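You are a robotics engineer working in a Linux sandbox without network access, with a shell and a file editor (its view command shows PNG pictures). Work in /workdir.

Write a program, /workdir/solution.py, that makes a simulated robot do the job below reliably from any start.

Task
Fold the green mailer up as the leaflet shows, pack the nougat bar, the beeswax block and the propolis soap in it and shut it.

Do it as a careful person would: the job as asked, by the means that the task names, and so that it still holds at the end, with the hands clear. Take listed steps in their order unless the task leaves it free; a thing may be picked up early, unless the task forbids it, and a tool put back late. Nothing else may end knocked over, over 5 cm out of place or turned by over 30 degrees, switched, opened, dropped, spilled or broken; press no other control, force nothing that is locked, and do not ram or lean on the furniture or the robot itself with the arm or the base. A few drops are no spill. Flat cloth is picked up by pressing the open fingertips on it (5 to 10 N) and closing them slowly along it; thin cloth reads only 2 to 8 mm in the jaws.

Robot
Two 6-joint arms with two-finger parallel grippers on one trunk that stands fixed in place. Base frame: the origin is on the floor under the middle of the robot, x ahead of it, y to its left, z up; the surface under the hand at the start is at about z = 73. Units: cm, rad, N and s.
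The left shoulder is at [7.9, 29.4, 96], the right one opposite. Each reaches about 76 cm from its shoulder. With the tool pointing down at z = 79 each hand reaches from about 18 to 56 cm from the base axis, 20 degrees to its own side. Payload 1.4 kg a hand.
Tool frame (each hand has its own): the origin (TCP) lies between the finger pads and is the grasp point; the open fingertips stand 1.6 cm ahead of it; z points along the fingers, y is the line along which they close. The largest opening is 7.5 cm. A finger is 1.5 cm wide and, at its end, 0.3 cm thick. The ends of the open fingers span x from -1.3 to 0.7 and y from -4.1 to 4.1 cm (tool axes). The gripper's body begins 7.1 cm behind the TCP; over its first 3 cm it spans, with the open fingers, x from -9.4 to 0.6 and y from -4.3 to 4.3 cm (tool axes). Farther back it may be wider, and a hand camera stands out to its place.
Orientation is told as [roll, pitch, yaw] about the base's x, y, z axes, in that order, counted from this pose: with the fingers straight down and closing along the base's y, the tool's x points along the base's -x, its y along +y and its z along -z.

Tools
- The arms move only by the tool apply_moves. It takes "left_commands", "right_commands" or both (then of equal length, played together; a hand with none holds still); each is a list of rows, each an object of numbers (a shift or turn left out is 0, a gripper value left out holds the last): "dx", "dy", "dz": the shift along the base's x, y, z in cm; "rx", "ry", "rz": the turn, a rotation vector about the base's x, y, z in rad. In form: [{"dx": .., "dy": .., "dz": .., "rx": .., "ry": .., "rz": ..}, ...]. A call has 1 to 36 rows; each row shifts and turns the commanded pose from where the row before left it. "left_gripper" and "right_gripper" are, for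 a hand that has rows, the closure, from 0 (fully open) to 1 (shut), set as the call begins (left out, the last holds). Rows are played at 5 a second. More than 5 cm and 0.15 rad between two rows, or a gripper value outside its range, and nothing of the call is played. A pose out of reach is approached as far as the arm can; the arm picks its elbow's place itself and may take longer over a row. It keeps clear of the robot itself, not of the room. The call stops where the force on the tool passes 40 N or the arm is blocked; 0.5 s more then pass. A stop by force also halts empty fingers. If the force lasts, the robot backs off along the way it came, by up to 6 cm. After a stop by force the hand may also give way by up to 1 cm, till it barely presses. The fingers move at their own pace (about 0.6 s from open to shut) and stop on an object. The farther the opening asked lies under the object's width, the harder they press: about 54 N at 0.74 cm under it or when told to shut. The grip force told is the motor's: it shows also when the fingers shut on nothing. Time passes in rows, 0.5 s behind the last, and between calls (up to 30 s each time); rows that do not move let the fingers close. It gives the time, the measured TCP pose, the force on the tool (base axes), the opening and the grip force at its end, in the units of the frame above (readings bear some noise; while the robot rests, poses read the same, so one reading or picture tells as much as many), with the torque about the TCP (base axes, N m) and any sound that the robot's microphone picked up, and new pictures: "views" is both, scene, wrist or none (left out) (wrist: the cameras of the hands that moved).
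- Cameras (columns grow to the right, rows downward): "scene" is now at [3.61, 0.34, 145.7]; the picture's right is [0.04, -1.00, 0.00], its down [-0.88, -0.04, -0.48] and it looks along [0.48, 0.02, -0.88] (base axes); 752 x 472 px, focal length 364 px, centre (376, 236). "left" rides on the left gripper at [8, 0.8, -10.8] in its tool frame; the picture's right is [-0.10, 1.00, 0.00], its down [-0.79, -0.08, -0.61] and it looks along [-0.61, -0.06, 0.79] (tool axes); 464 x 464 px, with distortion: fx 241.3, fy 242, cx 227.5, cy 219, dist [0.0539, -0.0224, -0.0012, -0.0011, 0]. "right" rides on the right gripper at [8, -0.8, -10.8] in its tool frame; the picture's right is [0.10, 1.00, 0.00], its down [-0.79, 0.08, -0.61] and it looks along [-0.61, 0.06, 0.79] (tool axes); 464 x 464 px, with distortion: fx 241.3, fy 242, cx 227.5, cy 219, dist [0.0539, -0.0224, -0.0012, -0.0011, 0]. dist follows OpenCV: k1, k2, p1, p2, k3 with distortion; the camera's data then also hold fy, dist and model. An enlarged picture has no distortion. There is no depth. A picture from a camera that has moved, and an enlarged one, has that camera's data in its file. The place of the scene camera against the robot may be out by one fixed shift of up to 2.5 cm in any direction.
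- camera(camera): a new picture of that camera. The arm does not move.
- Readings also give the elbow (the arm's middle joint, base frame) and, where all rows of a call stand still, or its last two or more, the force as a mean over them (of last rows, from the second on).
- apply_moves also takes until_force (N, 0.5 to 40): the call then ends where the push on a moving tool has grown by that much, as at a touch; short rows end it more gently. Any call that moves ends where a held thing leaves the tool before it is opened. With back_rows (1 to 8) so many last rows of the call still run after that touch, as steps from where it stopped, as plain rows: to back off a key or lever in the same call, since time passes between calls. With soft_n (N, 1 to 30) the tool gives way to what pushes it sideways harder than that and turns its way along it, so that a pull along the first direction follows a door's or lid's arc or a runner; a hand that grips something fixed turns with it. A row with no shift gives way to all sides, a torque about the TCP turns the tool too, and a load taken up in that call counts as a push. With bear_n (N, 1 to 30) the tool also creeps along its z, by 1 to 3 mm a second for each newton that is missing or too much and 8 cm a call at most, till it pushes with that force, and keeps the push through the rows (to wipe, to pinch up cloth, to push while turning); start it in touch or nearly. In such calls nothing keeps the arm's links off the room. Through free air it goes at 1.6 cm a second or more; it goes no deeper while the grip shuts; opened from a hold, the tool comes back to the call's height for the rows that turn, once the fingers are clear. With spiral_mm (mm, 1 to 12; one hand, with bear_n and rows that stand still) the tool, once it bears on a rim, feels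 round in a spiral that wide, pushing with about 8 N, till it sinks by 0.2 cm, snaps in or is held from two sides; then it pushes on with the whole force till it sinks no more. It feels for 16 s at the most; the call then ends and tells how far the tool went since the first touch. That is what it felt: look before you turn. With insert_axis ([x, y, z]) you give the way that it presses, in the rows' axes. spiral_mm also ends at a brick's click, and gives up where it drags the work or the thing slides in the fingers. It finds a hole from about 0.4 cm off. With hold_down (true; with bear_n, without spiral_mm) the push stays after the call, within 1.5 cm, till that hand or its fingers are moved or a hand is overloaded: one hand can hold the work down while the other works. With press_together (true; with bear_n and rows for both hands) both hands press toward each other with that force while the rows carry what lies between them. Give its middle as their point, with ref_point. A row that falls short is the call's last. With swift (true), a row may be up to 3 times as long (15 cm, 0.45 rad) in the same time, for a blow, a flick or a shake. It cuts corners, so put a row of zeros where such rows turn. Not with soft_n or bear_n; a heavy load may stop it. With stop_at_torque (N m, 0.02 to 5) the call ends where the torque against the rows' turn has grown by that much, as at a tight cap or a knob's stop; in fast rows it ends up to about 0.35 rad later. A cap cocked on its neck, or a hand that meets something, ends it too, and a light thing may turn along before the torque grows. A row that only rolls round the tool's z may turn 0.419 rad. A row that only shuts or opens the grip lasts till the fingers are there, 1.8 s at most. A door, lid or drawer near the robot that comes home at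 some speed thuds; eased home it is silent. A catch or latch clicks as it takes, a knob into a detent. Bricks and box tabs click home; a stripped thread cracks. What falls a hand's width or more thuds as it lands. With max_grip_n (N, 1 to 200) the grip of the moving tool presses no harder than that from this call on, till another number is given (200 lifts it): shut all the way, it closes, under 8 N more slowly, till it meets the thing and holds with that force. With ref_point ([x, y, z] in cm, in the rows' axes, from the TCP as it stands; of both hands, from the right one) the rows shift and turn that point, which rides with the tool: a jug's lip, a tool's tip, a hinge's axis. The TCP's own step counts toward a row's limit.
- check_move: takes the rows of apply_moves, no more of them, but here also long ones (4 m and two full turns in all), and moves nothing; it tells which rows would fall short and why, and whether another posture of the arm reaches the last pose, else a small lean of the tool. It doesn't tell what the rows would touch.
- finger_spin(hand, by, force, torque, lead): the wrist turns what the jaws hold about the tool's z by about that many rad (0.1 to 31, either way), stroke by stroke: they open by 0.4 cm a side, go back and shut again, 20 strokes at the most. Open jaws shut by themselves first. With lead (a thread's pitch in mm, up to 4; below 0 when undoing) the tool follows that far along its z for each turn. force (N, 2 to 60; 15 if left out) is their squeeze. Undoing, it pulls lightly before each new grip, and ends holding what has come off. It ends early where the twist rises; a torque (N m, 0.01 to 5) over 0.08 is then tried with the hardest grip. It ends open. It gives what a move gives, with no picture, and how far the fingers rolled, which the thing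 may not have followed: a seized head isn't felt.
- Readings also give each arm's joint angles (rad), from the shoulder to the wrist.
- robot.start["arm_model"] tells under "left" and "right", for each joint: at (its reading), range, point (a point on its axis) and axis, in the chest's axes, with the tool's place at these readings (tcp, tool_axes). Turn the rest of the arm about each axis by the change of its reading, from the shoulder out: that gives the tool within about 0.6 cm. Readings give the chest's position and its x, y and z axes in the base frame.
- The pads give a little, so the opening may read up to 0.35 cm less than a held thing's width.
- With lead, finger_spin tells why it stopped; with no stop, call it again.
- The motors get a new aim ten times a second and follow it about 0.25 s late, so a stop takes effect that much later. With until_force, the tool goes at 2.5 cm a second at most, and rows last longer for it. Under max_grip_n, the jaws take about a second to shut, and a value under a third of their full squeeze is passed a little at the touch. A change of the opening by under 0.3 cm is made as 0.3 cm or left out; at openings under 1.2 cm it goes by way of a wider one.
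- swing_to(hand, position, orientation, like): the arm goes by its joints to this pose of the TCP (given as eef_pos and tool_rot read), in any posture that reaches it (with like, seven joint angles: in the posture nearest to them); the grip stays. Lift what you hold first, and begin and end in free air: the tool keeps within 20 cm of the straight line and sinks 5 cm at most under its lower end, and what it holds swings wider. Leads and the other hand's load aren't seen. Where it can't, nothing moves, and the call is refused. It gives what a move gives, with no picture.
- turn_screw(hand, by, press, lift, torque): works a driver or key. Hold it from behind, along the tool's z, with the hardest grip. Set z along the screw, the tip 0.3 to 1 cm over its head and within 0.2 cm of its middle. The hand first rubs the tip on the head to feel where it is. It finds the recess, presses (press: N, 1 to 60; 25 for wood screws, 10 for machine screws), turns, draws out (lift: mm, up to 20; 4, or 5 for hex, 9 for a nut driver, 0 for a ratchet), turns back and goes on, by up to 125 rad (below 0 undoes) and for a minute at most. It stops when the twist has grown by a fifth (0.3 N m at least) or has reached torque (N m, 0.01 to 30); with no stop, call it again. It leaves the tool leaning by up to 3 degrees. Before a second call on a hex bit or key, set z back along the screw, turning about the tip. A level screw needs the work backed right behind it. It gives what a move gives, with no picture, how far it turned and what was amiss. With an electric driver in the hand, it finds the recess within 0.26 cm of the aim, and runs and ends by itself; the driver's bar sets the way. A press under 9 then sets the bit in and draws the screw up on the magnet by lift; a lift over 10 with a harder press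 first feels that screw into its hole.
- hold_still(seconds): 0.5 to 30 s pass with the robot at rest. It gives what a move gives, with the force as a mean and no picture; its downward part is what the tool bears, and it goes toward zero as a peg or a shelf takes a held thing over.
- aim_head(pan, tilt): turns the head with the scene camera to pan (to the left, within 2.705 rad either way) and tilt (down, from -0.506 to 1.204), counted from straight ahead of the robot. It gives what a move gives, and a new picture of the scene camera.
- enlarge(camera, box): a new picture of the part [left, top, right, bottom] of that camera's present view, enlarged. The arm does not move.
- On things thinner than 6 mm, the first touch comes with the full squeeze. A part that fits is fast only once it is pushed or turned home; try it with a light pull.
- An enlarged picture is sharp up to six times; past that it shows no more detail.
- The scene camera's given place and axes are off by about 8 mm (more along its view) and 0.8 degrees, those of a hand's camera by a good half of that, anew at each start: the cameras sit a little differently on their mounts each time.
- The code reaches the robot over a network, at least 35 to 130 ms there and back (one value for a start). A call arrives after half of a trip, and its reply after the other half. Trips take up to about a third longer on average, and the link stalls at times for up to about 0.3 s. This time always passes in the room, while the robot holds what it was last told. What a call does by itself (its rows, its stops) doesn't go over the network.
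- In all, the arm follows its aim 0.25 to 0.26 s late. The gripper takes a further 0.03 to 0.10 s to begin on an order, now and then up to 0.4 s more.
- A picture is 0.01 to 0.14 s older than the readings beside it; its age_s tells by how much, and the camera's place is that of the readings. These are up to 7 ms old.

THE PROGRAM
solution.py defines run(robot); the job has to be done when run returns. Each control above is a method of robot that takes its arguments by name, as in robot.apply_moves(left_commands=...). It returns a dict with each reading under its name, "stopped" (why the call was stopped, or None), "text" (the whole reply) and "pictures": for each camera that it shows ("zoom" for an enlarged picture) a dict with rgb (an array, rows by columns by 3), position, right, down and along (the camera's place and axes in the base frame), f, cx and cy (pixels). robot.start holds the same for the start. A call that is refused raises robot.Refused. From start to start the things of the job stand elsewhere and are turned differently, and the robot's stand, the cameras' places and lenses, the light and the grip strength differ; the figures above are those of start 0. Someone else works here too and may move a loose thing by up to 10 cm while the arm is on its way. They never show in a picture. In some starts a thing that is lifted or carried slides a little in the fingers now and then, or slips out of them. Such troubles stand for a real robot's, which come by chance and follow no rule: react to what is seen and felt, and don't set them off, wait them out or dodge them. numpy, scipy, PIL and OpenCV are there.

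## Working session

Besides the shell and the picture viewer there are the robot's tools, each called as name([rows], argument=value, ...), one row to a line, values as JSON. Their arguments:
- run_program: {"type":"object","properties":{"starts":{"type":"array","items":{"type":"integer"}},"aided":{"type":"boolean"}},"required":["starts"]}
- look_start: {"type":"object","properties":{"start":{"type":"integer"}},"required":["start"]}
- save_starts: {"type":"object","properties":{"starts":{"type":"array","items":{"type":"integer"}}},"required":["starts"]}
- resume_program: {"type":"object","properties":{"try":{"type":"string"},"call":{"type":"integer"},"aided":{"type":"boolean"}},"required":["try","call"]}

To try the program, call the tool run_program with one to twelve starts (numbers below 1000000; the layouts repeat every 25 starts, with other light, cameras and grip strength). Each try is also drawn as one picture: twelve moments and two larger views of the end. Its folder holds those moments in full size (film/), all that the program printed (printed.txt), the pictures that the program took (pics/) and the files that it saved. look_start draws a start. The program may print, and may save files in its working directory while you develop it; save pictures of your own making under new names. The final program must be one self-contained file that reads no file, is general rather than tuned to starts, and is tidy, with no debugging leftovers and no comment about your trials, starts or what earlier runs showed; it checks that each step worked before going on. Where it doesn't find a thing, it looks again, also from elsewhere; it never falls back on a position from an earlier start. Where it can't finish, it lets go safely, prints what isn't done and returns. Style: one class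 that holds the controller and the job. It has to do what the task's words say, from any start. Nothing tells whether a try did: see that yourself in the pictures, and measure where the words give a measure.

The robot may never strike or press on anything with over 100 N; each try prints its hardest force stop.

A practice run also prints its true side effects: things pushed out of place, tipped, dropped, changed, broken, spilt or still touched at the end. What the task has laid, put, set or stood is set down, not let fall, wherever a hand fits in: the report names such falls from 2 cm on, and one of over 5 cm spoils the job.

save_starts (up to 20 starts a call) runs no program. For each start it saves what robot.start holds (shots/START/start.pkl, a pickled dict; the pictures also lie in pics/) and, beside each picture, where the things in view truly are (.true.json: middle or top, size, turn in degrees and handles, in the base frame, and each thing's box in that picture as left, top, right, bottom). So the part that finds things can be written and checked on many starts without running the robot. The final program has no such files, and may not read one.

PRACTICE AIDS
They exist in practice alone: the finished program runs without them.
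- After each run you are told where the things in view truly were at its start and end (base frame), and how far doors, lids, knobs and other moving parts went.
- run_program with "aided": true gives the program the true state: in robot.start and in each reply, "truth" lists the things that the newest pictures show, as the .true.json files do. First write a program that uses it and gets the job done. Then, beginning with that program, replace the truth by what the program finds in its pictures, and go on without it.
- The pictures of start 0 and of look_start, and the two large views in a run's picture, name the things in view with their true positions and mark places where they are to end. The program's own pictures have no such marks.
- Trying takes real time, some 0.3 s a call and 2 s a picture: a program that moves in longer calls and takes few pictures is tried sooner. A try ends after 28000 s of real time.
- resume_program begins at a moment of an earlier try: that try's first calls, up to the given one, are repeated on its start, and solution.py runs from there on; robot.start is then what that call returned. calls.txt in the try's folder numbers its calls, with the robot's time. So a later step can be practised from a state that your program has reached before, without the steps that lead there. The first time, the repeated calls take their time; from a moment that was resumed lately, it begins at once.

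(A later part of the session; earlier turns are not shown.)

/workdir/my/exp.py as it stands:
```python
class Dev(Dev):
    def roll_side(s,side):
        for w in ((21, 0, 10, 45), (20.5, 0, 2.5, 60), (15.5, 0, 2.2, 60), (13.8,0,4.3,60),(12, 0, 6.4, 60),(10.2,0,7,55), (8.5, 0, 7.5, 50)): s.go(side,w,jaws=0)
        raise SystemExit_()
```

```bash
cd /workdir && cat src/a_head.py src/b_motion.py src/y_run.py
```

```text
"""Fold a one-piece mailer, pack three goods in it and shut it.

Lengths are in cm, forces in N and angles in degrees (joint angles and rotation
vectors in rad). Hand poses are given in a work frame that stands on the table
under the middle of the mailer's floor: u to the robot's right, v away from the
robot, z up. They are written for the right hand and mirrored for the left one.
"""
from collections import namedtuple
from itertools import islice, permutations, product

import cv2
import numpy as np
from scipy.ndimage import map_coordinates
from scipy.optimize import least_squares

RAD = np.pi / 180
UP = np.array([0.0, 0.0, 1.0])
TABLE = 73.0

RIGHT, LEFT = 1, -1
SIDES = (RIGHT, LEFT)
HAND = {RIGHT: "right", LEFT: "left"}
JOINTS = [0, 1, 3, 4, 5, 6]
JOINT_STIFFNESS = np.array([25000, 35000, 35000, 1600, 1280, 1280.0])  # N cm / rad
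FULL_OPENING = 7.5
FULL_GRIP = 200
GENTLE_GRIP = 4
FINGERTIP = 1.8

# The blank, laid flat: u along the front wall, v toward the lid.
CARD = 0.28
HALF_DEPTH = 4.65
WALL_HEIGHT = 4.94
LID_LENGTH = 8.97
WING_HINGE = 7.21
PLACE = ("x", "y", "yaw")
FOLD_LINE = -3.2  # v at which the hands work on the sideways blank
HELD_WALL = 75  # the front wall's angle while a hand holds it

# Spots on small panels: under a fingertip these slide and turn more easily than large ones.
DRAG_SPOTS = [(side * u, v, 0) for side in SIDES
              for u, v in ((9.8, -6.8), (9.8, 6.8), (11, 0), (16, 0), (9.1, 14.8), (4.8, 20.4))]

# Waypoints from which the hand cameras look at the flat blank.
STATIONS = [(13, -4, 13, 10, -10, -90), (13, -2, 5, 55, 0, -90), (12, 0, 7, 40, 0, 0), (11, -2, 9, 15, 0, 0),
            (12, 0, 11, 10, 0, -130), (13, 2, 6, 0, -25, -90), (12, -2, 5, 12, 0, -90), (12, 0, 5, 30, 0, -90),
            (12, 2, 7, 22, -25, 0), (14, 0, 9, 62, 0, -90), (14, 2, 9, 0, -40, -90)]

# Size, colour as log(G/R) and log(B/G), and least log brightness, all over those of the wood.
GOODS = {
    "nougat bar": ((9.5, 2.7, 1.7), (0.26, 0.33), -0.25),
    "beeswax block": ((5.6, 3.4, 1.7), (0.05, -0.64), -1.1),
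    "propolis soap": ((5.4, 3.6, 1.8), (-0.20, -0.21), -1.1),
}
CARD_COLOUR = 0.69

Pose = namedtuple("Pose", "place axes wrench", defaults=[np.zeros(6)])
Frame = namedtuple("Frame", "origin axes")
Panel = namedtuple("Panel", "name parent hinge outward outline")
Good = namedtuple("Good", "x y yaw size")
Grasp = namedtuple("Grasp", "side turn pitch roll width")
View = namedtuple("View", "place axes lens colour green")


def sin(angle):
    return np.sin(angle * RAD)


def cos(angle):
    return np.cos(angle * RAD)


def wrap(angle, period=360):
    return (angle + period / 2) % period - period / 2


def unit(vectors):
    return vectors / (np.linalg.norm(vectors, axis=-1, keepdims=True) + 1e-12)


def rotation(vector):
    return cv2.Rodrigues(np.asarray(vector, float))[0]


def rotation_vector(matrix):
    return cv2.Rodrigues(np.ascontiguousarray(matrix))[0].ravel()


def squared_up(axes):
    left, _, right = np.linalg.svd(np.array(axes, float).T)
    return left @ right


def table_frame(x, y, yaw):
    return Frame(np.array([x, y, TABLE]), rotation(UP * yaw * RAD))


def swung(pose, centre, axis, angle):
    """The pose turned about a line."""
    turn = rotation(axis * angle * RAD)
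    return pose._replace(place=centre + turn @ (pose.place - centre), axes=turn @ pose.axes)


def blank_panels():
    """The panels of the blank, each after the one that it hangs on."""
    def whole(half):
        return half + [(-u, v) for u, v in half[::-1]]

    notch = [(0.3, -8.38), (0.8, -8.68), (1.1, -9.45)]
    panels = [
        ("floor", None, (0, 0), (0, 1), whole([(8.32, -4.65), (8.32, 4.65)])),
        ("front", "floor", (0, -4.65), (0, -1), whole(notch + [(8, -9.45), (8, -4.65)])),
        ("back", "floor", (0, 4.65), (0, 1), whole([(8, 4.65), (8, 9.45)])),
        ("lid", "back", (0, 9.45), (0, 1), whole([(7.21, 9.45), (7.21, 18.42)])),
        ("flap", "lid", (0, 18.42), (0, 1),
         whole([(6.8, 18.42), (6.8, 20.4), (6.55, 21.4), (6, 22.1), (5.3, 22.5), (4.5, 22.65)])),
    ]
    ear = [(8, 4.9), (11.95, 4.9), (12.3, 5.25), (12.3, 7.7), (9.8, 9.2), (8, 9.3)]
    wing = [(7.21, 9.65), (7.8, 9.72), (8.4, 10.05), (9.2, 10.7), (10.2, 11.95),
            (11.16, 13.65), (11.16, 16.6), (7.21, 17.98)]
    for side, hand in HAND.items():
        for name, parent, hinge, outline in (
            ("front ear", "front", 8, [(u, -v) for u, v in ear[::-1]]),
            ("back ear", "back", 8, ear),
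            ("outer", "floor", 8.32, [(8.32, -4.7), (13.12, -4.8), (13.12, 4.8), (8.32, 4.7)]),
            ("top", f"{hand} outer", 13.12, [(13.12, -4.4), (13.82, -4.4), (13.82, 4.4), (13.12, 4.4)]),
            ("inner", f"{hand} top", 13.82, [(13.82, -4.4), (18.45, -4.1), (18.45, 4.1), (13.82, 4.4)]),
            ("wing", "lid", 7.21, wing),
        ):
            outline = [(side * u, v) for u, v in outline[::side]]
            panels.append((f"{hand} {name}", parent, (side * hinge, 0), (side, 0), outline))
    return [Panel(name, parent, np.array([*hinge, 0.0]), np.array([*outward, 0.0]),
                  np.array([(u, v, 0.0) for u, v in outline]))
            for name, parent, hinge, outward, outline in panels]


class Failure(Exception):
    """A step did not work."""


class MailerJob:
    def __init__(self, robot):
        self.robot = robot
        self.reading = robot.start
        self.arms = {side: robot.start["arm_model"][HAND[side]] for side in SIDES}
        self.tool_axes = {side: squared_up(self.arms[side]["tool_axes"]) for side in SIDES}
        self.chest = np.array(robot.start["chest position"], float)
        # Per arm: joint offsets, base shift, camera shift and camera turn.
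        self.arm_error = {side: np.zeros(15) for side in SIDES}
        self.scene_error = np.zeros(6)
        self.sightings = []
        self.touches = []
        self.sent = {}
        self.aim = {}
        for side in SIDES:
            self.resync(side)
        self.opening = dict.fromkeys(SIDES, FULL_OPENING)
        # The nearest x at which there is known to be table, and the x of the work place.
        self.table_edge, self.home = 0.0, 39.0
        self.frame = table_frame(self.home, 0, -90)
        self.panels = blank_panels()
        self.sample_blank()
        # The mailer as last seen: its place and the angle of every crease.
        self.box = dict.fromkeys(["x", "y", "yaw"] + [panel.name for panel in self.panels[1:]], 0.0)
        # The hand that the front wall faces while the mailer lies sideways, else 0.
        self.front_side = 0
        self.goods = {}
        self.packed = {}
        self.held = None
        self.heard = []
        self.todo = ["fold the mailer"] + [f"pack the {name}" for name in GOODS] + ["shut the mailer"]

    # ------------------------------------------------------------------ arms

    def read(self, side, name):
        return self.reading[f"{HAND[side]}_{name}"]

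    def joints(self, side):
        return np.array(self.read(side, "joint angles"), float)[JOINTS]

    def forward(self, side, joints):
        """The tool's place and axes and the Jacobian at these joint angles."""
        arm = self.arms[side]
        turn, shift, points, axes = np.eye(3), self.chest, [], []
        for angle, j in zip(joints, JOINTS):
            points.append(turn @ arm["point"][j] + shift)
            axes.append(unit(turn @ arm["axis"][j]))
            step = rotation(axes[-1] * (angle - arm["at"][j]))
            turn, shift = step @ turn, step @ (shift - points[-1]) + points[-1]
        place = turn @ arm["tcp"] + shift
        return place, turn @ self.tool_axes[side], np.hstack([np.cross(axes, place - points), axes]).T

    def inverse(self, side, pose, joints):
        """The joint readings at which the tool truly has this pose, and by how much they miss it."""
        offsets, shift = self.arm_error[side][:6], self.arm_error[side][6:9]
        weight = np.array([1, 1, 1, 15, 15, 15.0])
        joints = joints + offsets
        for _ in range(40):
            place, axes, jacobian = self.forward(side, joints)
            miss = np.r_[pose.place - shift - place, rotation_vector(pose.axes @ axes.T)] * weight
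            if np.abs(miss).max() < 0.01:
                break
            scaled = jacobian * weight[:, None]
            joints = joints + np.clip(np.linalg.solve(scaled.T @ scaled + np.eye(6), scaled.T @ miss), -0.3, 0.3)
        return joints - offsets, np.abs(miss).max()

    def posture(self, side, pose):
        """Joint angles for a pose, found from the middle of the ranges, and their room to the limits."""
        joints, miss = self.inverse(side, pose, np.array([0, 0.3, 1.3, 0.9, 1.57, 0]))
        limits = np.array(self.arms[side]["range"])[JOINTS]
        room = np.minimum(joints - limits[:, 0], limits[:, 1] - joints).min() / RAD
        return joints, room if miss < 0.05 else -90

    def room(self, side, poses):
        return min(self.posture(side, pose)[1] for pose in poses)

    def read_pose(self, side):
        roll, pitch, yaw = self.read(side, "tool_rot")
        axes = rotation([0, 0, yaw]) @ rotation([0, pitch, 0]) @ rotation([roll, 0, 0])
        return Pose(np.array(self.read(side, "eef_pos"), float), axes @ np.diag([-1.0, 1, -1]))

    def true_pose(self, side):
        error, joints = self.arm_error[side], self.joints(side)
        place, axes, _ = self.forward(side, joints + error[:6])
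        return Pose(place + error[6:9] + self.read_pose(side).place - self.forward(side, joints)[0], axes)

    def resync(self, side):
        """After a stop the robot counts its rows from where the hand is."""
        self.sent[side] = self.read_pose(side)
        self.aim[side] = self.true_pose(side)

    def point(self, u, v, z, frame=None):
        origin, axes = frame or self.frame
        return origin + axes @ [u, v, z]

    def at(self, side, u, v, z, out=0, away=0, cam=-90, finger=0, push=(0, 0, 0), frame=None):
        """The pose with the fingertips at (u, v, z), pushing with a force.

        The hand leans `out` along u and `away` along v, and its camera points to the
        azimuth `cam`. With open jaws, `finger` is the offset of the finger that is meant.
        """
        frame = frame or self.frame
        along = -unit(np.array([side * np.tan(out * RAD), np.tan(away * RAD), 1]))
        across = np.array([side * cos(cam), sin(cam), 0])
        across = unit(across - along * (across @ along))
        axes = frame.axes @ np.array([across, np.cross(along, across), along]).T
        lever = axes @ [0.15, side * finger, FINGERTIP]
        force = frame.axes @ (np.array(push, float) * [side, 1, 1])
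        return Pose(self.point(side * u, v, z, frame) - lever, axes, np.r_[force, np.cross(lever, force)])

    def tip(self, side):
        """Where the fingertips are, as (u, v, z)."""
        place, axes, _ = self.true_pose(side)
        return self.frame.axes.T @ (place + axes @ [0.15, 0, FINGERTIP] - self.frame.origin) * [side, 1, 1]

    def plan(self, paths, step, rows):
        """Rows for the paths, and the poses that they end at. The soft joints are led by the push."""
        sent, joints = dict(self.sent), {side: self.joints(side) for side in paths}
        plans = {side: [] for side in paths}
        for k in range(max(map(len, paths.values()))):
            legs = {}
            for side, path in paths.items():
                pose = path[min(k, len(path) - 1)]
                joints[side] = self.inverse(side, pose, joints[side])[0]
                lead = pose.wrench @ self.forward(side, joints[side])[2] / JOINT_STIFFNESS
                place, axes, _ = self.forward(side, joints[side] + lead)
                legs[side] = np.r_[place - sent[side].place, rotation_vector(axes @ sent[side].axes.T)]
                sent[side] = Pose(place, axes)

            def needed(shift):
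                return max(max(np.linalg.norm(leg[:3]) / shift, np.linalg.norm(leg[3:]) / 0.13)
                           for leg in legs.values())

            count = max(rows, int(np.ceil(needed(step) - 0.02)))
            for side, leg in legs.items():
                plans[side] += [dict(zip(("dx", "dy", "dz", "rx", "ry", "rz"), map(float, leg / count)))] * count
        return plans, sent

    def move(self, paths, jaws=None, grip=None, step=3.0, rows=1, carrying=False, **options):
        """Take the hands through their poses, together. `jaws` are openings, set at the outset."""
        paths = {side: path if isinstance(path, list) else [path] for side, path in paths.items()}
        if grip is not None:
            options["max_grip_n"] = grip
        if jaws is not None:
            for side, opening in (jaws if isinstance(jaws, dict) else dict.fromkeys(paths, jaws)).items():
                if grip is not None or abs(opening - self.opening[side]) > 0.3:
                    self.opening[side] = opening
                    options[f"{HAND[side]}_gripper"] = float(np.clip(1 - opening / FULL_OPENING, 0, 1))
        plans, ends = self.plan(paths, step, rows)
        for first in range(0, len(next(iter(plans.values()))), 36):
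            commands = {f"{HAND[side]}_commands": plan[first:first + 36] for side, plan in plans.items()}
            self.reading = self.robot.apply_moves(**commands, **options)
            self.heard.append(str(self.reading.get("heard")))
            stopped = self.reading["stopped"]
            if stopped or "short by" in self.reading["text"]:
                for side in paths:
                    self.resync(side)
                if stopped and (carrying or "held thing" not in stopped):
                    raise Failure(f"a move was stopped ({stopped})")
                return self.finish_move(paths, step, carrying)
        for side, path in paths.items():
            self.sent[side], self.aim[side] = ends[side], path[-1]

    def finish_move(self, paths, step, carrying):
        """Go on with a move that was cut short, from the waypoint that is nearest."""
        rest = {}
        for side, path in paths.items():
            gaps = [self.gap(side, pose) for pose in path]
            rest[side] = path[min(int(np.argmin(gaps)) + 1, len(path) - 1):]
        plans, ends = self.plan(rest, step, 2)
        self.reading = self.robot.apply_moves(
            **{f"{HAND[side]}_commands": plan[:36] for side, plan in plans.items()})
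        complete = not self.reading["stopped"] and "short by" not in self.reading["text"]
        for side, path in paths.items():
            if complete and len(plans[side]) <= 36:
                self.sent[side], self.aim[side] = ends[side], path[-1]
            else:
                self.resync(side)
        if (carrying and self.reading["stopped"]) or max(self.gap(side, paths[side][-1]) for side in paths) > 3:
            raise Failure("a hand did not get where it should")

    def gap(self, side, pose):
        place, axes, _ = self.true_pose(side)
        return np.linalg.norm(place - pose.place) + 10 * np.linalg.norm(rotation_vector(axes @ pose.axes.T))

    def go(self, side, *waypoints, **options):
        """Move one hand through waypoints that are given as for `at`."""
        self.move({side: [self.at(side, *waypoint) for waypoint in waypoints]}, **options)

    def set_jaws(self, side, opening, grip=FULL_GRIP, rows=3):
        self.move({side: self.aim[side]}, jaws=opening, grip=grip, rows=rows)

    def swing_path(self, side, goal):
        """A straight way to the goal on which the hand turns as its joints allow."""
        start, end = self.joints(side), self.posture(side, goal)[0]
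        path = []
        for share in (0.25, 0.5, 0.75):
            axes = self.forward(side, start + (end - start) * share + self.arm_error[side][:6])[1]
            path.append(Pose(self.aim[side].place + (goal.place - self.aim[side].place) * share, axes))
        return path + [goal]

    def swing(self, goals, **options):
        self.move({side: self.swing_path(side, goal) for side, goal in goals.items()}, step=4, **options)

    def reachable(self, paths):
        """Whether the robot can follow the paths without meeting a limit or itself."""
        plans, _ = self.plan(paths, 1e3, 1)
        commands = {}
        for side, plan in plans.items():
            commands[f"{HAND[side]}_commands"] = merged = []
            for k, row in enumerate(plan):
                if k and row is plan[k - 1]:
                    merged[-1] = {key: merged[-1][key] + row[key] for key in row}
                else:
                    merged.append(row)
        return "short by" not in self.robot.check_move(**commands)["text"]

    def stand_aside(self):
        """Both hands far out, where the head camera sees the whole table."""
        frame = table_frame(31, 0, -90)
        self.swing({side: self.at(side, 41, 0, 17, 5, frame=frame) for side in SIDES}, jaws=0, grip=FULL_GRIP)

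    def ready(self, *sides, **options):
        """The hands beside the mailer, out of the camera's way."""
        frame = table_frame(37, 0, -90)
        self.swing({side: self.at(side, 25, 0, 12, 20, -5, -70, frame=frame) for side in sides}, **options)



def run(robot):
    MailerJob(robot).work()
```

```bash
cd /workdir && cat src/x_dev.py my/build.py my/sum.py; ls runs | tail -15
```

```text
import sys,pickle,base64,zlib,time,traceback
def P_(*a):
    with open('log.txt','a') as f: print(' '.join(map(str,a)).replace(', ',','),file=f)
def r_(a,n=1): return np.round(np.asarray(a,float),n).tolist()
TN={'front':'front wall','back':'back wall','lid':'lid','flap':'tuck flap'}; AB={'front':'F','back':'B','lid':'L','flap':'T'}
for h_ in ('left','right'):
    for a_,b_,c_ in (('front ear','front ear','fe'),('back ear','back ear','be'),('outer','outer wall','o'),('top','wall top','t'),('inner','inner wall','i'),('wing','lid wing','w')):
        TN[f'{h_} {a_}']=f'{h_} {b_}'; AB[f'{h_} {a_}']=h_[0].upper()+c_
class Rec:
    def __init__(s,rb,n): s.rb=rb; s.n=n; s.tr={}; s.fresh=set(); s.Refused=rb.Refused; s.start=rb.start; s.note(rb.start); s.t=0
    def note(s,r):
        if r.get('truth'):
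            s.fresh={t['name'].replace('green mailer ','') for t in r['truth']}
            for t in r['truth']: s.tr[t['name'].replace('green mailer ','')]=t
        s.t=r.get('t',getattr(s,'t',0))
    def __getattr__(s,n):
        def f(**k):
            s.n+=1; r=getattr(s.rb,n)(**k); s.note(r)
            for h in ('left','right'):
                if k.get(h+'_gripper',1)<.95 and r[h+'_width']<7.5*(1-k[h+'_gripper'])-.45: P_('  WIDTH',s.n,who(),h,round(7.5*(1-k[h+'_gripper']),2),r[h+'_width'],r[h+'_grasp_force'],len(k[h+'_commands']),[(a,b) for a,b in r.items() if a not in s.start and a not in ('pictures','truth','text','stopped')])
            if r.get('heard'): P_('  heard',r['heard'],who())
            if n=='apply_moves' and (r['stopped'] or 'short by' in r['text']): P_('  STOP',s.n,who(),r['stopped'],[v for k,v in r.items() if 'short by' in str(v)+k and k!='text'])
            return r
        return f
def who():
    f=sys._getframe(1)
    while f and (f.f_code.co_name in ('f','move','go','swing','set_jaws','finish_move','look','check_place','<lambda>','ready','find_good','best_place','both','jaws_at','overfold','carry_good','look_at_walls','look_at_ends','look_at_open_lid','attempt','release') ): f=f.f_back
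    return f'{f.f_code.co_name}:{f.f_lineno}'
class Dev(MailerJob):
    def truth(s,ranges=()):
        tr=s.robot.tr; m=tr.get('green mailer')
        if not m: return ' '.join(f"{AB[k]}={s.box[k]:.0f}" for k in ranges)
        o=f"d{r_([s.box['x']-m['centre'][0],s.box['y']-m['centre'][1],wrap(s.box['yaw']-m['yaw'])])}"+(f" t{m['tilt']}" if m['tilt'] else '')
        for k,n in TN.items():
            if n in s.robot.fresh:
                v=tr[n]['now']
                if k in ranges: o+=f" {AB[k]}={s.box[k]:.0f}/{v:.0f}"
                elif abs(v-s.box[k])>7: o+=f" {AB[k]}({s.box[k]:.0f}/{v:.0f})"
        return o
    def track(s,view,box,ranges):
        t=time.process_time(); b,f=super().track(view,box,ranges); s.fit=f; s.cpu=time.process_time()-t
        if SAVE: np.savez_compressed(f'view{s.robot.n}.npz',green=view.green.astype(np.float16),meta=np.array([dict(place=view.place,axes=view.axes,lens=view.lens,box=box,ranges=ranges,res=b,tr=s.robot.tr,fresh=s.robot.fresh)]))
        return b,f
    def look(s,ranges=None,**e):
        super().look(ranges,**e); P_(f' L{s.robot.n}',who(),r_(s.box_place()),f'{s.fit:.2f}',s.truth(ranges or ()))
    def look_from_side(s,**e):
        super().look_from_side(**e); P_('  side',s.truth(('lid','flap')))
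    def find_good(s,view,name,*a,**k):
        g=super().find_good(view,name,*a,**k); t=s.robot.tr.get(name)
        P_(f' G{s.robot.n}',who(),name[:3],g and r_(g[:3]),'EDGE' if g and g.size[1]<2 else '',t and (f"d{r_([g.x-t['centre'][0],g.y-t['centre'][1],wrap(g.yaw-t['yaw'],180)])}" if g else t['centre']),t and t['tilt'] or '')
        return g
    def move(s,paths,*a,**k):
        super().move(paths,*a,**k); w=who()
        for side in paths:
            q=s.joints(side); lim=np.array(s.arms[side]['range'])[JOINTS]; m=np.minimum(q-lim[:,0],lim[:,1]-q)/RAD
            if m.min()<1: P_('  limit',w,HAND[side],m.argmin(),r_(m.min()))
        if w.split(':')[0] in TRACE:
            if TRUTH: s.robot.camera(camera='scene')
            P_(f'  {s.robot.n}',w,*(f"{HAND[d][0]}{r_(s.tip(d))} e{r_(s.frame.axes.T@(s.true_pose(d).place-s.aim[d].place)*[d,1,1])} F{np.round(s.frame.axes.T@s.read(d,'contact_force')*[d,1,1]).astype(int).tolist()} w{s.read(d,'width'):.1f}" for d in paths),
               *((f"{AB[k]}={s.robot.tr[TN[k]]['now']:.0f}" for k in TRUTH if TN[k] in s.robot.fresh)))
    def solve_errors(s):
        t=time.process_time(); super().solve_errors(); P_(' cal',len(s.sightings[-1][1]),f'{time.process_time()-t:.1f}s',*(r_(s.arm_error[d][:6]/RAD) for d in SIDES),'touch',[r_((lambda p,a,_:(p+s.arm_error[d][6:9]+a@[.15,0,FINGERTIP])[2]-TABLE)(*s.forward(d,q+s.arm_error[d][:6])),2) for d,q in s.touches])
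    def let_go(s):
        P_(' LET GO',s.robot.n,repr(sys.exc_info()[1]))
        if HALT: s.robot.enlarge(camera='scene',box=[230,150,520,340]); P_(s.truth()); raise SystemExit_()
        super().let_go()
    def stages(s):
        def wrapped(f):
            def g():
                P_(f'== {f.__name__} call {s.robot.n} t {s.robot.t}')
                st={k:v for k,v in s.__dict__.items() if k not in ('robot','overview','panels','panel_map') and not k.startswith('edge_')}
                st['reading']={k:v for k,v in s.reading.items() if k not in ('pictures','truth')}
                if hasattr(s,'overview'): st['overview']=s.overview._replace(colour=None,green=np.zeros(s.overview.green.shape,np.uint8))
                open(f'state_{f.__name__}_{s.robot.n}.txt','w').write(base64.b64encode(zlib.compress(pickle.dumps((s.robot.n,plain(st))))).decode())
                if f.__name__==STOP: raise SystemExit_()
                f()
            return g
        L=super().stages(); names=[f.__name__ for f in L]
        return [wrapped(f) for f in L[names.index(FROM) if FROM else 0:]]
class SystemExit_(Exception): pass
def plain(o):
    if hasattr(o,'_fields'): return ('@',type(o).__name__,[plain(x) for x in o])
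    if isinstance(o,dict): return {k:plain(v) for k,v in o.items()}
    if isinstance(o,(list,tuple)): return type(o)(plain(x) for x in o)
    return o
def rich(o):
    if isinstance(o,tuple) and len(o)==3 and isinstance(o[0],str) and o[0]=='@': return globals()[o[1]](*map(rich,o[2]))
    if isinstance(o,dict): return {k:rich(v) for k,v in o.items()}
    if isinstance(o,(list,tuple)): return type(o)(rich(x) for x in o)
    return o
def run(robot):
    if STATE:
        n,st=pickle.loads(zlib.decompress(base64.b64decode(STATE))); st=rich(st); rec=Rec(robot,n)
        rec.start={**st['reading'],**st['arms0']}; j=Dev(rec); j.__dict__.update(st); j.opening={d:j.read(d,'width') for d in SIDES}
    else: j=Dev(Rec(robot,0)); j.arms0={k:robot.start[k] for k in ('arm_model','chest position')}
    try: j.work()
    except SystemExit_: pass
    except Exception: P_(traceback.format_exc()[-900:])
    P_('END',j.robot.n,j.robot.t,len(j.todo))
    if j.robot.tr: j.robot.camera(camera='scene'); P_(' '.join(f"{AB[k]}={j.robot.tr[n]['now']:.0f}" for k,n in TN.items() if n in j.robot.fresh))
"""build.py [final] [from=RUN:stage] [stop=stage] [trace=a,b] [truth=front,back] [halt=1] [save=1]"""
import sys,glob,py_compile
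o=dict(a.split('=') if '=' in a else (a,'1') for a in sys.argv[1:])
src=''.join(open(f).read() for f in sorted(glob.glob('/workdir/src/[a-h]_*.py')))
open('/tmp/m.py','w').write(src)
if 'final' in o: src+=open('/workdir/src/y_run.py').read()
else:
    state=fr=None
    if 'from' in o:
        run,fr=o['from'].split(':'); f=glob.glob(f'/workdir/runs/{run}*/state_{fr}_*.txt')[0]; state=open(f).read(); print('resume',f.split('/')[3],'call',f.split('_')[-1][:-4])
    L=lambda k:[x.replace('_',' ') if k=='truth' else x for x in o.get(k,'').split(',') if x]
    src+=f"\n\nFROM={fr!r}; STOP={o.get('stop')!r}; TRACE={L('trace')!r}; TRUTH={L('truth')!r}; HALT={'halt' in o}; SAVE={'save' in o}\n"+open('/workdir/src/x_dev.py').read()+(open('/workdir/my/exp.py').read() if 'exp' in o else '')+f"STATE={state!r}\n"
open('/workdir/solution.py','w').write(src); py_compile.compile('/workdir/solution.py',doraise=True)
"""sum.py RUN... : only the unusual lines of the logs"""
import sys,glob,re
for r in sys.argv[1:]:
  for d in sorted(glob.glob(f'/workdir/runs/{r}*')):
    L=open(d+'/log.txt').read().split('\n'); print('##',d[14:],' '.join(f"{l.split()[1][:6]}@{l.split()[3]}" for l in L if l.startswith('==')))
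    o=[]
    for i,l in enumerate(L):
        if any(k in l for k in ('STOP','LET GO','WIDTH','Error','END','limit')) or (i>0 and L[i-1].startswith('END')): o.append(re.sub(r"\(1 is at the shoulder\)|Failure|row \d+ \(|None ",'',l)[:170])
    print('\n'.join(o if len(o)<14 else o[:8]+['...%d'%len(o)]+o[-5:]))
091_start40
092_start40
093_start40
094_start40
095_start40
096_start100
096_start103
096_start105
096_start107
096_start118
096_start124
097_start103
098_start118
099_start118
100_start118
```

```bash
cd /workdir && cat src/d_goods.py src/f_shut.py
```

```text
    # ---------------------------------------------------------- taking a good

    def locate_good(self, name):
        """Find a good from the head, or else with the hand cameras."""
        corner, extent = (14, -58), (58, 116)
        good = self.find_good(self.scene_view(), name, corner, extent)
        if good is None:
            self.stand_aside()
            good = self.find_good(self.scene_view(), name, corner, extent)
        for x, u in ((30, 22), (46, 30)):
            for side in SIDES:
                if good is None:
                    self.swing({side: self.at(side, u, 0, 14, 10, 0, -10, frame=table_frame(x, 0, -90))})
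                    good = self.find_good(self.hand_view(side)[0], name, corner, extent)
                    self.ready(side)
        if good is None:
            raise Failure(f"the {name} is not to be seen")
        self.goods[name] = good
        return good

    def grasp_pose(self, grasp, place, z=0.55, back=0.0):
        """The hand at a good's place (x, y, turn), drawn back along its fingers."""
        x, y, turn = place
        pose = self.at(grasp.side, -0.2, 0, z, grasp.pitch, grasp.roll, 0,
                       frame=table_frame(x, y, grasp.side * turn - 90))
        return pose._replace(place=pose.place + back * pose.axes[:, 2] / pose.axes[2, 2])

    def grasps(self, good, for_packing):
        """The ways in which a hand can take the good, the best first."""
        ways = []
        for side, quarter, pitch, roll in product(SIDES, range(4), (15, 25, 5, 35, 45, -10, -20), (0, -10, 10)):
            width = good.size[0] if quarter % 2 else good.size[1]
            if width > 6 or for_packing and (quarter % 2 or roll or not 5 <= pitch <= 25):
                continue
            turn = wrap(side * (good.yaw + 90 * quarter + 90) + 90) - 90
            cost = (abs(pitch - 15) / 10 + abs(roll) / 2 + 4 * (quarter % 2) + abs(turn + 70) / 90
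                    + max(0, side * good.y) / 2)
            ways.append((cost, Grasp(side, turn, pitch, roll, width)))
        for _, grasp in sorted(ways):
            poses = (self.grasp_pose(grasp, (good.x, good.y, grasp.turn), back=back) for back in (0, 5))
            if grasp.side * good.y < 14 and self.room(grasp.side, poses) > 5:
                yield grasp

    def choose_grasp(self, good, for_packing):
        """The best grasp that the arm can get to, if possible with room to spare toward the robot."""
        grasps = list(islice(self.grasps(good, for_packing), 8))
        for spare, grasp in product((1.5, 0), grasps):
            side, place = grasp.side, (good.x - spare, good.y, grasp.turn)
            path = self.swing_path(side, self.grasp_pose(grasp, place, back=8))
            if self.reachable({side: path + [self.grasp_pose(grasp, place, back=back) for back in (4, 0)]}):
                return grasp
        return None

    def approach(self, name, for_packing):
        """Bring an open hand over the good and make sure with its camera where the good lies."""
        def lies_as_before(seen):
            return (np.hypot(seen.x - good.x, seen.y - good.y) < 2 and abs(wrap(seen.yaw - good.yaw, 180)) < 10
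                    and seen.size == good.size)

        hidden = False
        for _ in range(4):
            good = self.goods[name]
            grasp = self.choose_grasp(good, for_packing)
            if grasp is None:
                return None
            side, place = grasp.side, (good.x, good.y, grasp.turn)
            path = self.swing_path(side, self.grasp_pose(grasp, place, back=8))
            self.move({side: path + [self.grasp_pose(grasp, place, back=4)]}, jaws=min(FULL_OPENING, grasp.width + 2.6),
                      grip=FULL_GRIP, step=4)
            seen = self.find_good(self.hand_view(side)[0], name, (good.x - 14, good.y - 14), (28, 28))
            if seen is None and hidden:
                return grasp
            if seen is not None:
                self.goods[name] = seen
                if lies_as_before(seen):
                    return grasp._replace(turn=grasp.turn + side * wrap(seen.yaw - good.yaw, 180))
            self.move({side: self.grasp_pose(grasp, place, back=9)})
            self.ready(side)
            hidden = seen is None and lies_as_before(self.locate_good(name))
        raise Failure(f"the {name} is not where it was seen")

    def take(self, name, grasp):
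        """Close the hand gently on the good and lift it a little."""
        side, good = grasp.side, self.goods[name]
        place = good.x, good.y, grasp.turn
        self.move({side: [self.grasp_pose(grasp, place, back=back) for back in (3.3, 0)]}, step=1, until_force=16)
        self.set_jaws(side, 0, GENTLE_GRIP, rows=7)
        if abs(self.read(side, "width") - grasp.width) > 0.6:
            raise Failure(f"the {name} is not squarely in the jaws")
        self.held = grasp, place
        self.move({side: self.grasp_pose(grasp, place, back=2.5)}, step=1.5, carrying=True)

    def release(self, play):
        grasp, _ = self.held
        self.held = None
        self.set_jaws(grasp.side, min(FULL_OPENING, grasp.width + play))

    def put_back(self):
        """Return a good that is still in the hand to where it was taken."""
        grasp, place = self.held
        side, pose = grasp.side, self.true_pose(grasp.side)
        if self.read(side, "width") > grasp.width - 0.7:
            u, _, z = self.tip(side)
            height = 6.8 if u < 16 else 3
            self.move({side: pose._replace(place=pose.place + UP * (height - z))})
            self.swing({side: self.grasp_pose(grasp, place, height)})
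            self.move({side: self.grasp_pose(grasp, place, 0.65)}, step=1)
        self.release(2)

    def carry_good(self, name, grasp, path, step=3.0):
        self.move({grasp.side: path}, step=step, carrying=True)
        if self.read(grasp.side, "width") < grasp.width - 0.7:
            raise Failure(f"the {name} has slipped from the fingers")

    # ---------------------------------------------------- clearing the table

    def swept_points(self):
        """Where the blank lies now and will pass on its way to the work place."""
        start = self.box_place()
        places = [start + (self.sideways_place() - start) * [min(1, 2 * share), min(1, 2 * share), share]
                  for share in np.linspace(0, 1, 7)]
        return np.vstack([self.edges({**self.box, **dict(zip(PLACE, place))}, self.chest)[0][::3, :2]
                          for place in places])

    def out_of_the_way(self, x, y, size):
        return abs(y) > 34 and np.linalg.norm(self.swept_points() - [x, y], axis=1).min() > size[0] / 2 + 2.5

    def parking_path(self, name, grasp):
        """The way for a held good to free wood beside the work place."""
        good, side = self.goods[name], grasp.side
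        start = np.array([good.x, good.y, grasp.turn])
        others = [other for key, other in self.goods.items() if key != name]
        spots = sorted(product(range(31, 50, 3), range(37, 50, 3)), key=lambda spot: abs(spot[0] - 40) + spot[1])
        for x, u in spots:
            y = -side * u
            crowded = any(np.hypot(x - other.x, y - other.y) < (good.size[0] + other.size[0]) / 2 + 3.5
                          for other in others)
            if crowded or x < self.home - 3 and x < self.table_edge + 5 or not self.out_of_the_way(x, y, good.size):
                continue
            for turn in (-75, -110, -40, -150):
                places = [start + ([x, y, turn] - start) * share for share in np.linspace(0, 1, 6)[1:]]
                path = [self.grasp_pose(grasp, place, back=2.5) for place in places]
                path.append(self.grasp_pose(grasp, places[-1], 0.65))
                if self.room(side, path) > 4 and self.reachable({side: path}):
                    return path, good._replace(x=x, y=y, yaw=good.yaw + side * (turn - grasp.turn))
        raise Failure(f"there is no free place for the {name}")

    def park(self, name):
        """Lay the good beside the work place, where a hand can take it well."""
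        grasp = self.approach(name, for_packing=False)
        if grasp is None:
            raise Failure(f"the {name} is out of reach")
        side = grasp.side
        path, parked = self.parking_path(name, grasp)
        self.take(name, grasp)
        self.carry_good(name, grasp, path[:-1])
        self.carry_good(name, grasp, path[-1:], step=0.8)
        self.goods[name] = parked
        self.release(2)
        self.withdraw(side, 8)
        self.ready(side)

    def clear_table(self):
        for name in GOODS:
            self.locate_good(name)

        def well_placed(name):
            good = self.goods[name]
            return self.out_of_the_way(good.x, good.y, good.size) and any(self.grasps(good, for_packing=True))

        for name in sorted(GOODS, key=lambda name: -abs(self.goods[name].y)):
            self.repeat(lambda: self.park(name), lambda: well_placed(name), lambda: self.locate_good(name), tries=5)

    # ---------------------------------------------------------------- packing

    def in_box(self, name):
        """The good's place (u, v, turn) on the box's floor, or None."""
        good = self.find_good(self.mailer_view(), name, self.frame.origin[:2] - [5, 8], (10, 16), 0.5)
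        if good is None:
            return None
        u, v, _ = self.frame.axes.T @ ([good.x, good.y, TABLE] - self.frame.origin)
        return (u, v, wrap(good.yaw - self.box["yaw"], 180)) if abs(u) < 7 and abs(v) < 4 else None

    def nudge_back(self, side):
        """Spread the jaws in front of the bar, which slides it to the back wall."""
        self.go(side, (0.5, -2, 3.2, 15, 0, 0), jaws=1)
        self.go(side, (0, -2, 0.9, 15, 0, 0))
        self.go(side, (0, -0.7, 0.9, 15, 0, 0), jaws=4.4, rows=4)
        self.set_jaws(side, 3)

    def pack(self, name):
        self.centre_box()
        self.locate_good(name)
        grasp = self.approach(name, for_packing=True)
        if grasp is None:
            self.park(name)
            grasp = self.approach(name, for_packing=True)
        if grasp is None:
            raise Failure(f"the {name} cannot be taken well")
        side, good, is_bar = grasp.side, self.goods[name], not self.packed
        taken = [np.sign(u) for u, _, _ in list(self.packed.values())[1:]]
        u, v = (0, 1) if is_bar else (3.4 * side * (-taken[0] if taken else side), -1)

        def over(u, v, z):
            x, y, _ = self.point(side * u, v, 0)
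            return np.array([x, y, side * wrap(self.box["yaw"] + 90)]), z

        start, (beside, _) = np.array([good.x, good.y, grasp.turn]), over(19, v - 1, 0)
        way = [(start + (beside - start) * share, 3) for share in (0.25, 0.5, 0.75, 1)]
        way += [over(15, v - 1, 6.8), over(u, v, 6.8), over(u, v, 2)]
        self.take(name, grasp)
        self.carry_good(name, grasp, [self.grasp_pose(grasp, *spot) for spot in way])
        self.carry_good(name, grasp, self.grasp_pose(grasp, *over(u, v, 0.85)), step=0.6)
        self.release(0.5)
        self.withdraw(side, 2.4)
        if is_bar:
            self.nudge_back(side)
        self.go(side, (u + 1, -1, 8, 15, 0, 0), (18, -3, 12, 25, 0, -20))
        self.ready(side)
        self.look()
        place = self.in_box(name)
        if place is not None:
            self.packed[name] = place

    def pack_goods(self):
        for name in GOODS:
            self.repeat(lambda: self.pack(name), lambda: name in self.packed, self.look, tries=4)
            self.todo.remove(f"pack the {name}")

    # ---------------------------------------------------------------- the lid

    def lid_frame(self, lid, flap=None):
        """A frame on the lid's hinge with z along the lid, or the like on the flap's hinge."""
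        origin, axes = self.point(0, HALF_DEPTH, WALL_HEIGHT), self.frame.axes @ rotation([lid * RAD, 0, 0])
        if flap is None:
            return Frame(origin, axes)
        return Frame(origin + LID_LENGTH * axes[:, 2], axes @ rotation([flap * RAD, 0, 0]))

    def on_wing(self, side, lid, wing, out, reach, height, back=0):
        """The pose of jaws round a wing, `reach` from its crease and `height` up the lid."""
        frame = self.lid_frame(lid)
        pose = self.at(side, WING_HINGE + reach + back * sin(out), 0, height + back * cos(out), out, 0, 0, frame=frame)
        return swung(pose, self.point(side * WING_HINGE, 0, 0, frame), frame.axes[:, 2], -side * wing)

    def fold_lid_parts(self):
        """Fold both wings and the flap far in, each while the other hand holds the lid by a wing."""
        def holding(side, lid, wing, back=0):
            return self.on_wing(side, lid, wing, 70, 1.5, 5.2, back)

        def folding(side, lid, wing, off=0):
            return self.on_wing(side, lid, wing, 38, 2 + off, 5)

        def on_flap(lid, flap, back=0, u=3.5):
            return self.at(LEFT, u + back * sin(50), 0, 1.8 + back * cos(50), 50, 0, 0, frame=self.lid_frame(lid, flap))

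        def overfold(side):
            self.move({side: [folding(side, -8, wing) for wing in (0, 30, 60, 90, 120, 143)]})
            self.move({side: [folding(side, -8, wing) for wing in (120, 95, 68)]})

        self.centre_box()
        lid, left, right = self.box["lid"], self.box["left wing"], self.box["right wing"]
        self.swing({LEFT: self.on_wing(LEFT, lid, left, 52, 1.5, 5.2, 8), RIGHT: folding(RIGHT, lid, right, 8)},
                   jaws=4, grip=FULL_GRIP)
        self.move({LEFT: holding(LEFT, lid, left), RIGHT: folding(RIGHT, lid, right)})
        self.move({LEFT: holding(LEFT, lid, left), RIGHT: folding(RIGHT, lid, right)}, jaws=0, rows=4)
        self.move({LEFT: holding(LEFT, -8, 0), RIGHT: folding(RIGHT, -8, 0)})
        overfold(RIGHT)
        self.set_jaws(RIGHT, 2)
        self.move({RIGHT: holding(RIGHT, -8, 68)})
        self.set_jaws(RIGHT, 0)
        self.move({RIGHT: holding(RIGHT, -8, 55)})
        self.set_jaws(LEFT, 2)
        self.move({LEFT: folding(LEFT, -8, 0)})
        self.set_jaws(LEFT, 0)
        overfold(LEFT)
        self.set_jaws(LEFT, 2.5)
        self.move({LEFT: [folding(LEFT, -8, 68, 5), folding(LEFT, -8, 30, 7), on_flap(-8, 0, u=14), on_flap(-8, 0, u=9)]})
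        self.move({LEFT: on_flap(-8, 0)}, jaws=4)
        self.set_jaws(LEFT, 0, rows=4)
        for stages in (((-15, 20, 55), (-25, 50, 55), (-32, 80, 55), (-35, 103, 55)),
                       ((-25, 80, 55), (-10, 55, 60), (0, 52, 68))):
            self.move({RIGHT: [holding(RIGHT, lid, wing) for lid, _, wing in stages],
                       LEFT: [on_flap(lid, flap) for lid, flap, _ in stages]})
        self.move({RIGHT: holding(RIGHT, 0, 68), LEFT: on_flap(0, 52)}, jaws=2.5, rows=3)
        self.move({RIGHT: holding(RIGHT, 0, 68, 6), LEFT: on_flap(0, 52, 7)})
        self.move({side: self.at(side, 17, -2, 12, 25, -10) for side in SIDES}, jaws=0)
        self.box.update({"lid": -12, "flap": 50, "left wing": 68, "right wing": 68})
        self.look_at_open_lid()

    def look_at_open_lid(self):
        self.look({"lid": (-40, 30), "flap": (0, 90), "left wing": (0, 100), "right wing": (0, 100)})

    def crease_lid(self):
        def creased():
            return min(self.box["left wing"], self.box["right wing"]) > 50 and self.box["flap"] > 35

        self.repeat(self.fold_lid_parts, creased, self.look_at_open_lid)

    def look_from_side(self, **expected):
        """From above, a lid looks alike at two angles; the left hand's camera sees it from the side."""
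        self.box.update(expected)
        self.swing({LEFT: self.at(LEFT, 19, -4, 10, 50)}, jaws=0, grip=FULL_GRIP)
        seen, _ = self.track(self.hand_view(LEFT)[0], self.box, {"lid": (-30, 93), "flap": (40, 115)})
        self.ready(LEFT)
        self.look(lid=seen["lid"], flap=seen["flap"])

    @staticmethod
    def lid_profile(lid, flap):
        """In the (v, z) plane: the flap's hinge, and the directions along and out of the lid and the flap."""
        along, outward = (np.array([(-sin(a), cos(a)) for a in (lid, lid + flap)]),
                          np.array([(cos(a), sin(a)) for a in (lid, lid + flap)]))
        return np.array([HALF_DEPTH, WALL_HEIGHT]) + LID_LENGTH * along[0], along, outward

    def paddle(self, side, lid, reach, u, off=0.0):
        """The pose of open jaws with the lower finger against a wing and the upper one on the flap."""
        hinge, along, outward = self.lid_profile(lid, 55)
        v, z = hinge + reach * along[1] + (0.4 + off) * outward[1]
        pose = self.at(side, u - 5.6 * cos(50), v, z, 50, 0, -90, 2.8)
        return swung(pose, self.point(0, v, z), self.frame.axes[:, 0], 0.65 * lid)

    def lower_lid(self):
        """Both hands squeeze the wings in and bring the lid down till the wings are inside the walls."""
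        def both(*stages, **options):
            self.move({side: [self.paddle(side, *stage) for stage in stages] for side in SIDES}, **options)

        def reach(lid):
            return np.interp(lid, (0, 30, 58), (3, 2.1, 1.7))

        start = self.box["lid"]
        self.swing({side: self.paddle(side, start, reach(start), 16, 1.2) for side in SIDES}, jaws=5.6, grip=FULL_GRIP)
        both((start, reach(start), 10.5, 1.2))
        self.check_place(1.5)
        both((start, reach(start), 8, 1), (start, reach(start), 6.6, 0.5), step=0.7)
        both(*((lid, reach(lid), 6.6) for lid in (-3, 6, 18, 30, 44) if lid > start), (58, 1.7, 7.2), step=0.7)
        self.move({RIGHT: [self.paddle(RIGHT, 58, 1.4, 8, 1), self.paddle(RIGHT, 58, 1.4, 14, 2),
                           self.at(RIGHT, 12, -2, 14, 35, -5, -50)]}, step=1.5)
        self.box.update({"lid": 49, "flap": 68, "left wing": 90, "right wing": 90})
        self.look()

    def wedge(self, lid, flap, reach, gap, opening, effort=0.0, down=0.0, bias=(0, 0), lift=0.0):
        """Poses for the right jaws astride the flap's crease and for the left hand as a backstop.

        The front finger is on the flap, `reach` from its crease; the back one is `gap` off the lid.
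        """
        hinge, along, outward = self.lid_profile(lid, flap)
        front = hinge + reach * along[1] + 0.1 * outward[1]
        rise = (hinge - front) @ outward[0] + 0.3 + gap
        span = rise * outward[0] - np.sqrt(opening ** 2 - rise ** 2) * along[0]
        force = -effort * RAD * min(flap - 50, 0.47 * flap + 5) / reach * outward[1] - down * outward[0] + bias
        return {RIGHT: self.at(RIGHT, 1.5, front[0], front[1] + lift, 22, -np.arctan2(span[1], span[0]) / RAD, 0,
                               opening / 2, (0, *force)),
                LEFT: self.at(LEFT, -0.5, 5.25, 4, 55, 5, push=(0, -0.85 * max(force[0], 0), 0))}

    def tuck_flap(self):
        """Bend the flap in behind the front wall while the lid goes down."""
        self.move({RIGHT: [self.at(RIGHT, 10, -3, 14, 28, -10, -10), self.wedge(51, 66, 2.9, 1, 6.2, lift=3.5)[RIGHT]]},
                  jaws=6.2)
        poses = self.wedge(51, 68, 2.9, 1, 6.2, 17, 1)
        self.move({RIGHT: poses[RIGHT]}, step=1)
        self.move({LEFT: [self.paddle(LEFT, 58, 1.7, 8, 1), self.paddle(LEFT, 58, 1.7, 14, 2), self.at(LEFT, 13, 7, 8, 55)]})
        self.go(LEFT, (9, 7.5, 5, 55, 5), (-0.5, 6.5, 4, 55, 5), jaws=0)
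        self.move(poses, step=1)
        bias = np.zeros(2)
        for stage in ((54, 85, 2.9, 0.2, 5.2, 17, 1), (55, 102, 2.9, 0, 4.4, 17, 2), (56, 113, 2.9, -0.2, 3.7, 17, 3.5),
                      (61, 113, 2.9, -0.5, 3.7, 17, 4.5), (67, 111, 2.7, -0.6, 3.7, 15, 4.5),
                      (73, 106, 2.2, -0.6, 3.7, 10, 4.5), (79, 97, 1.7, -0.6, 3.7, 3, 4)):
            poses = self.wedge(*stage, bias)
            self.move(poses, jaws={RIGHT: stage[4]}, rows=4)
            bias = bias - 2 * (self.frame.axes.T @ (self.true_pose(RIGHT).place - poses[RIGHT].place))[1:]
        self.move({RIGHT: self.at(RIGHT, 1.5, -6, 7, 22, -18, 0, 3), LEFT: self.at(LEFT, -0.5, 6.5, 4, 55, 5)},
                  jaws={RIGHT: 6}, step=1)
        self.move({RIGHT: self.at(RIGHT, 2, -6.5, 11, 22, -18, 0, 3), LEFT: self.at(LEFT, 14, 7, 8, 55)})
        self.move({RIGHT: self.at(RIGHT, 15, -2, 14, 45, -10, -30), LEFT: self.at(LEFT, 20, 2, 12, 40)})
        self.look_from_side(lid=76, flap=98)

    def press_lid(self):
        slant = 20, -10, -30
        self.swing({RIGHT: self.at(RIGHT, 2, -3, 12, *slant)}, jaws=0, grip=FULL_GRIP)
        self.go(RIGHT, (0, -3, 8.5, *slant))
        self.go(RIGHT, (0, -3.2, 5.3, *slant), (0, -3.2, 4.6, *slant), step=0.7)
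        self.go(RIGHT, (0, -3, 8, *slant), (15, -2, 12, 45, -10))
        self.ready(RIGHT)
        self.look_from_side(lid=90, flap=90)

    def shut_lid(self):
        def close():
            if self.box["lid"] < 60:
                self.lower_lid()
                self.tuck_flap()
            if self.box["lid"] >= 60:
                self.press_lid()

        self.repeat(close, lambda: self.box["lid"] > 83, self.look_from_side, tries=5)
        self.todo.remove("shut the mailer")

    # ---------------------------------------------------------------- the job

    def check_place(self, limit, ranges=None, **expected):
        """Look again, and fail if the mailer is no longer where the hands expect it."""
        before = self.box_place()
        self.look(ranges, **expected)
        shift = wrap(self.box_place() - before)
        if np.hypot(*shift[:2]) + abs(shift[2]) / 6 > limit:
            raise Failure("the mailer has moved")

    def withdraw(self, side, distance):
        """Draw the hand back along its fingers."""
        pose = self.aim[side]
        self.move({side: Pose(pose.place - distance * pose.axes[:, 2], pose.axes)})

    def let_go(self):
        """Set down what is held, open the jaws and take both hands up and aside."""
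        if self.held:
            self.attempt(self.put_back)
            self.held = None
        for side in sorted(SIDES, key=lambda side: -self.tip(side)[2]):
            self.aim[side] = self.true_pose(side)
            self.attempt(lambda: self.set_jaws(side, min(FULL_OPENING, self.read(side, "width") + 2.5)))
            self.attempt(lambda: self.withdraw(side, np.clip(11 - self.tip(side)[2], 0.1, 9)))
            self.attempt(lambda: self.ready(side))

    def attempt(self, step):
        try:
            step()
        except (Failure, self.robot.Refused) as trouble:
            print(f"while letting go: {trouble}")

    def repeat(self, step, done, look_again, tries=3):
        """Do a step until its check holds; after trouble, let go and look again."""
        for _ in range(tries):
            if done():
                return
            try:
                step()
            except Failure as trouble:
                print(f"trying again: {trouble}")
                self.let_go()
                look_again()
        if not done():
            raise Failure("a step did not work after several tries")

    def survey(self):
        self.stand_aside()
        self.reading = self.robot.aim_head(pan=0, tilt=1.07)
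        self.find_mailer()
        self.table_edge = np.vstack(self.outlines(self.box))[:, 0].min()
        self.home = np.clip(self.table_edge + 7.5, 38.5, 41.5)
        self.calibrate(STATIONS[:6])

    def recalibrate(self):
        self.calibrate(STATIONS[6:])

    def stages(self):
        return [self.survey, self.clear_table, self.lay_sideways, self.recalibrate, self.fold_ends,
                self.face_front, self.fold_ears_and_sides, self.lock_sides, self.pack_goods, self.crease_lid,
                self.shut_lid]

    def work(self):
        try:
            for stage in self.stages():
                stage()
        except (Failure, self.robot.Refused) as trouble:
            print(f"stopped: {trouble}; not done: {', '.join(self.todo)}")
            self.let_go()
```

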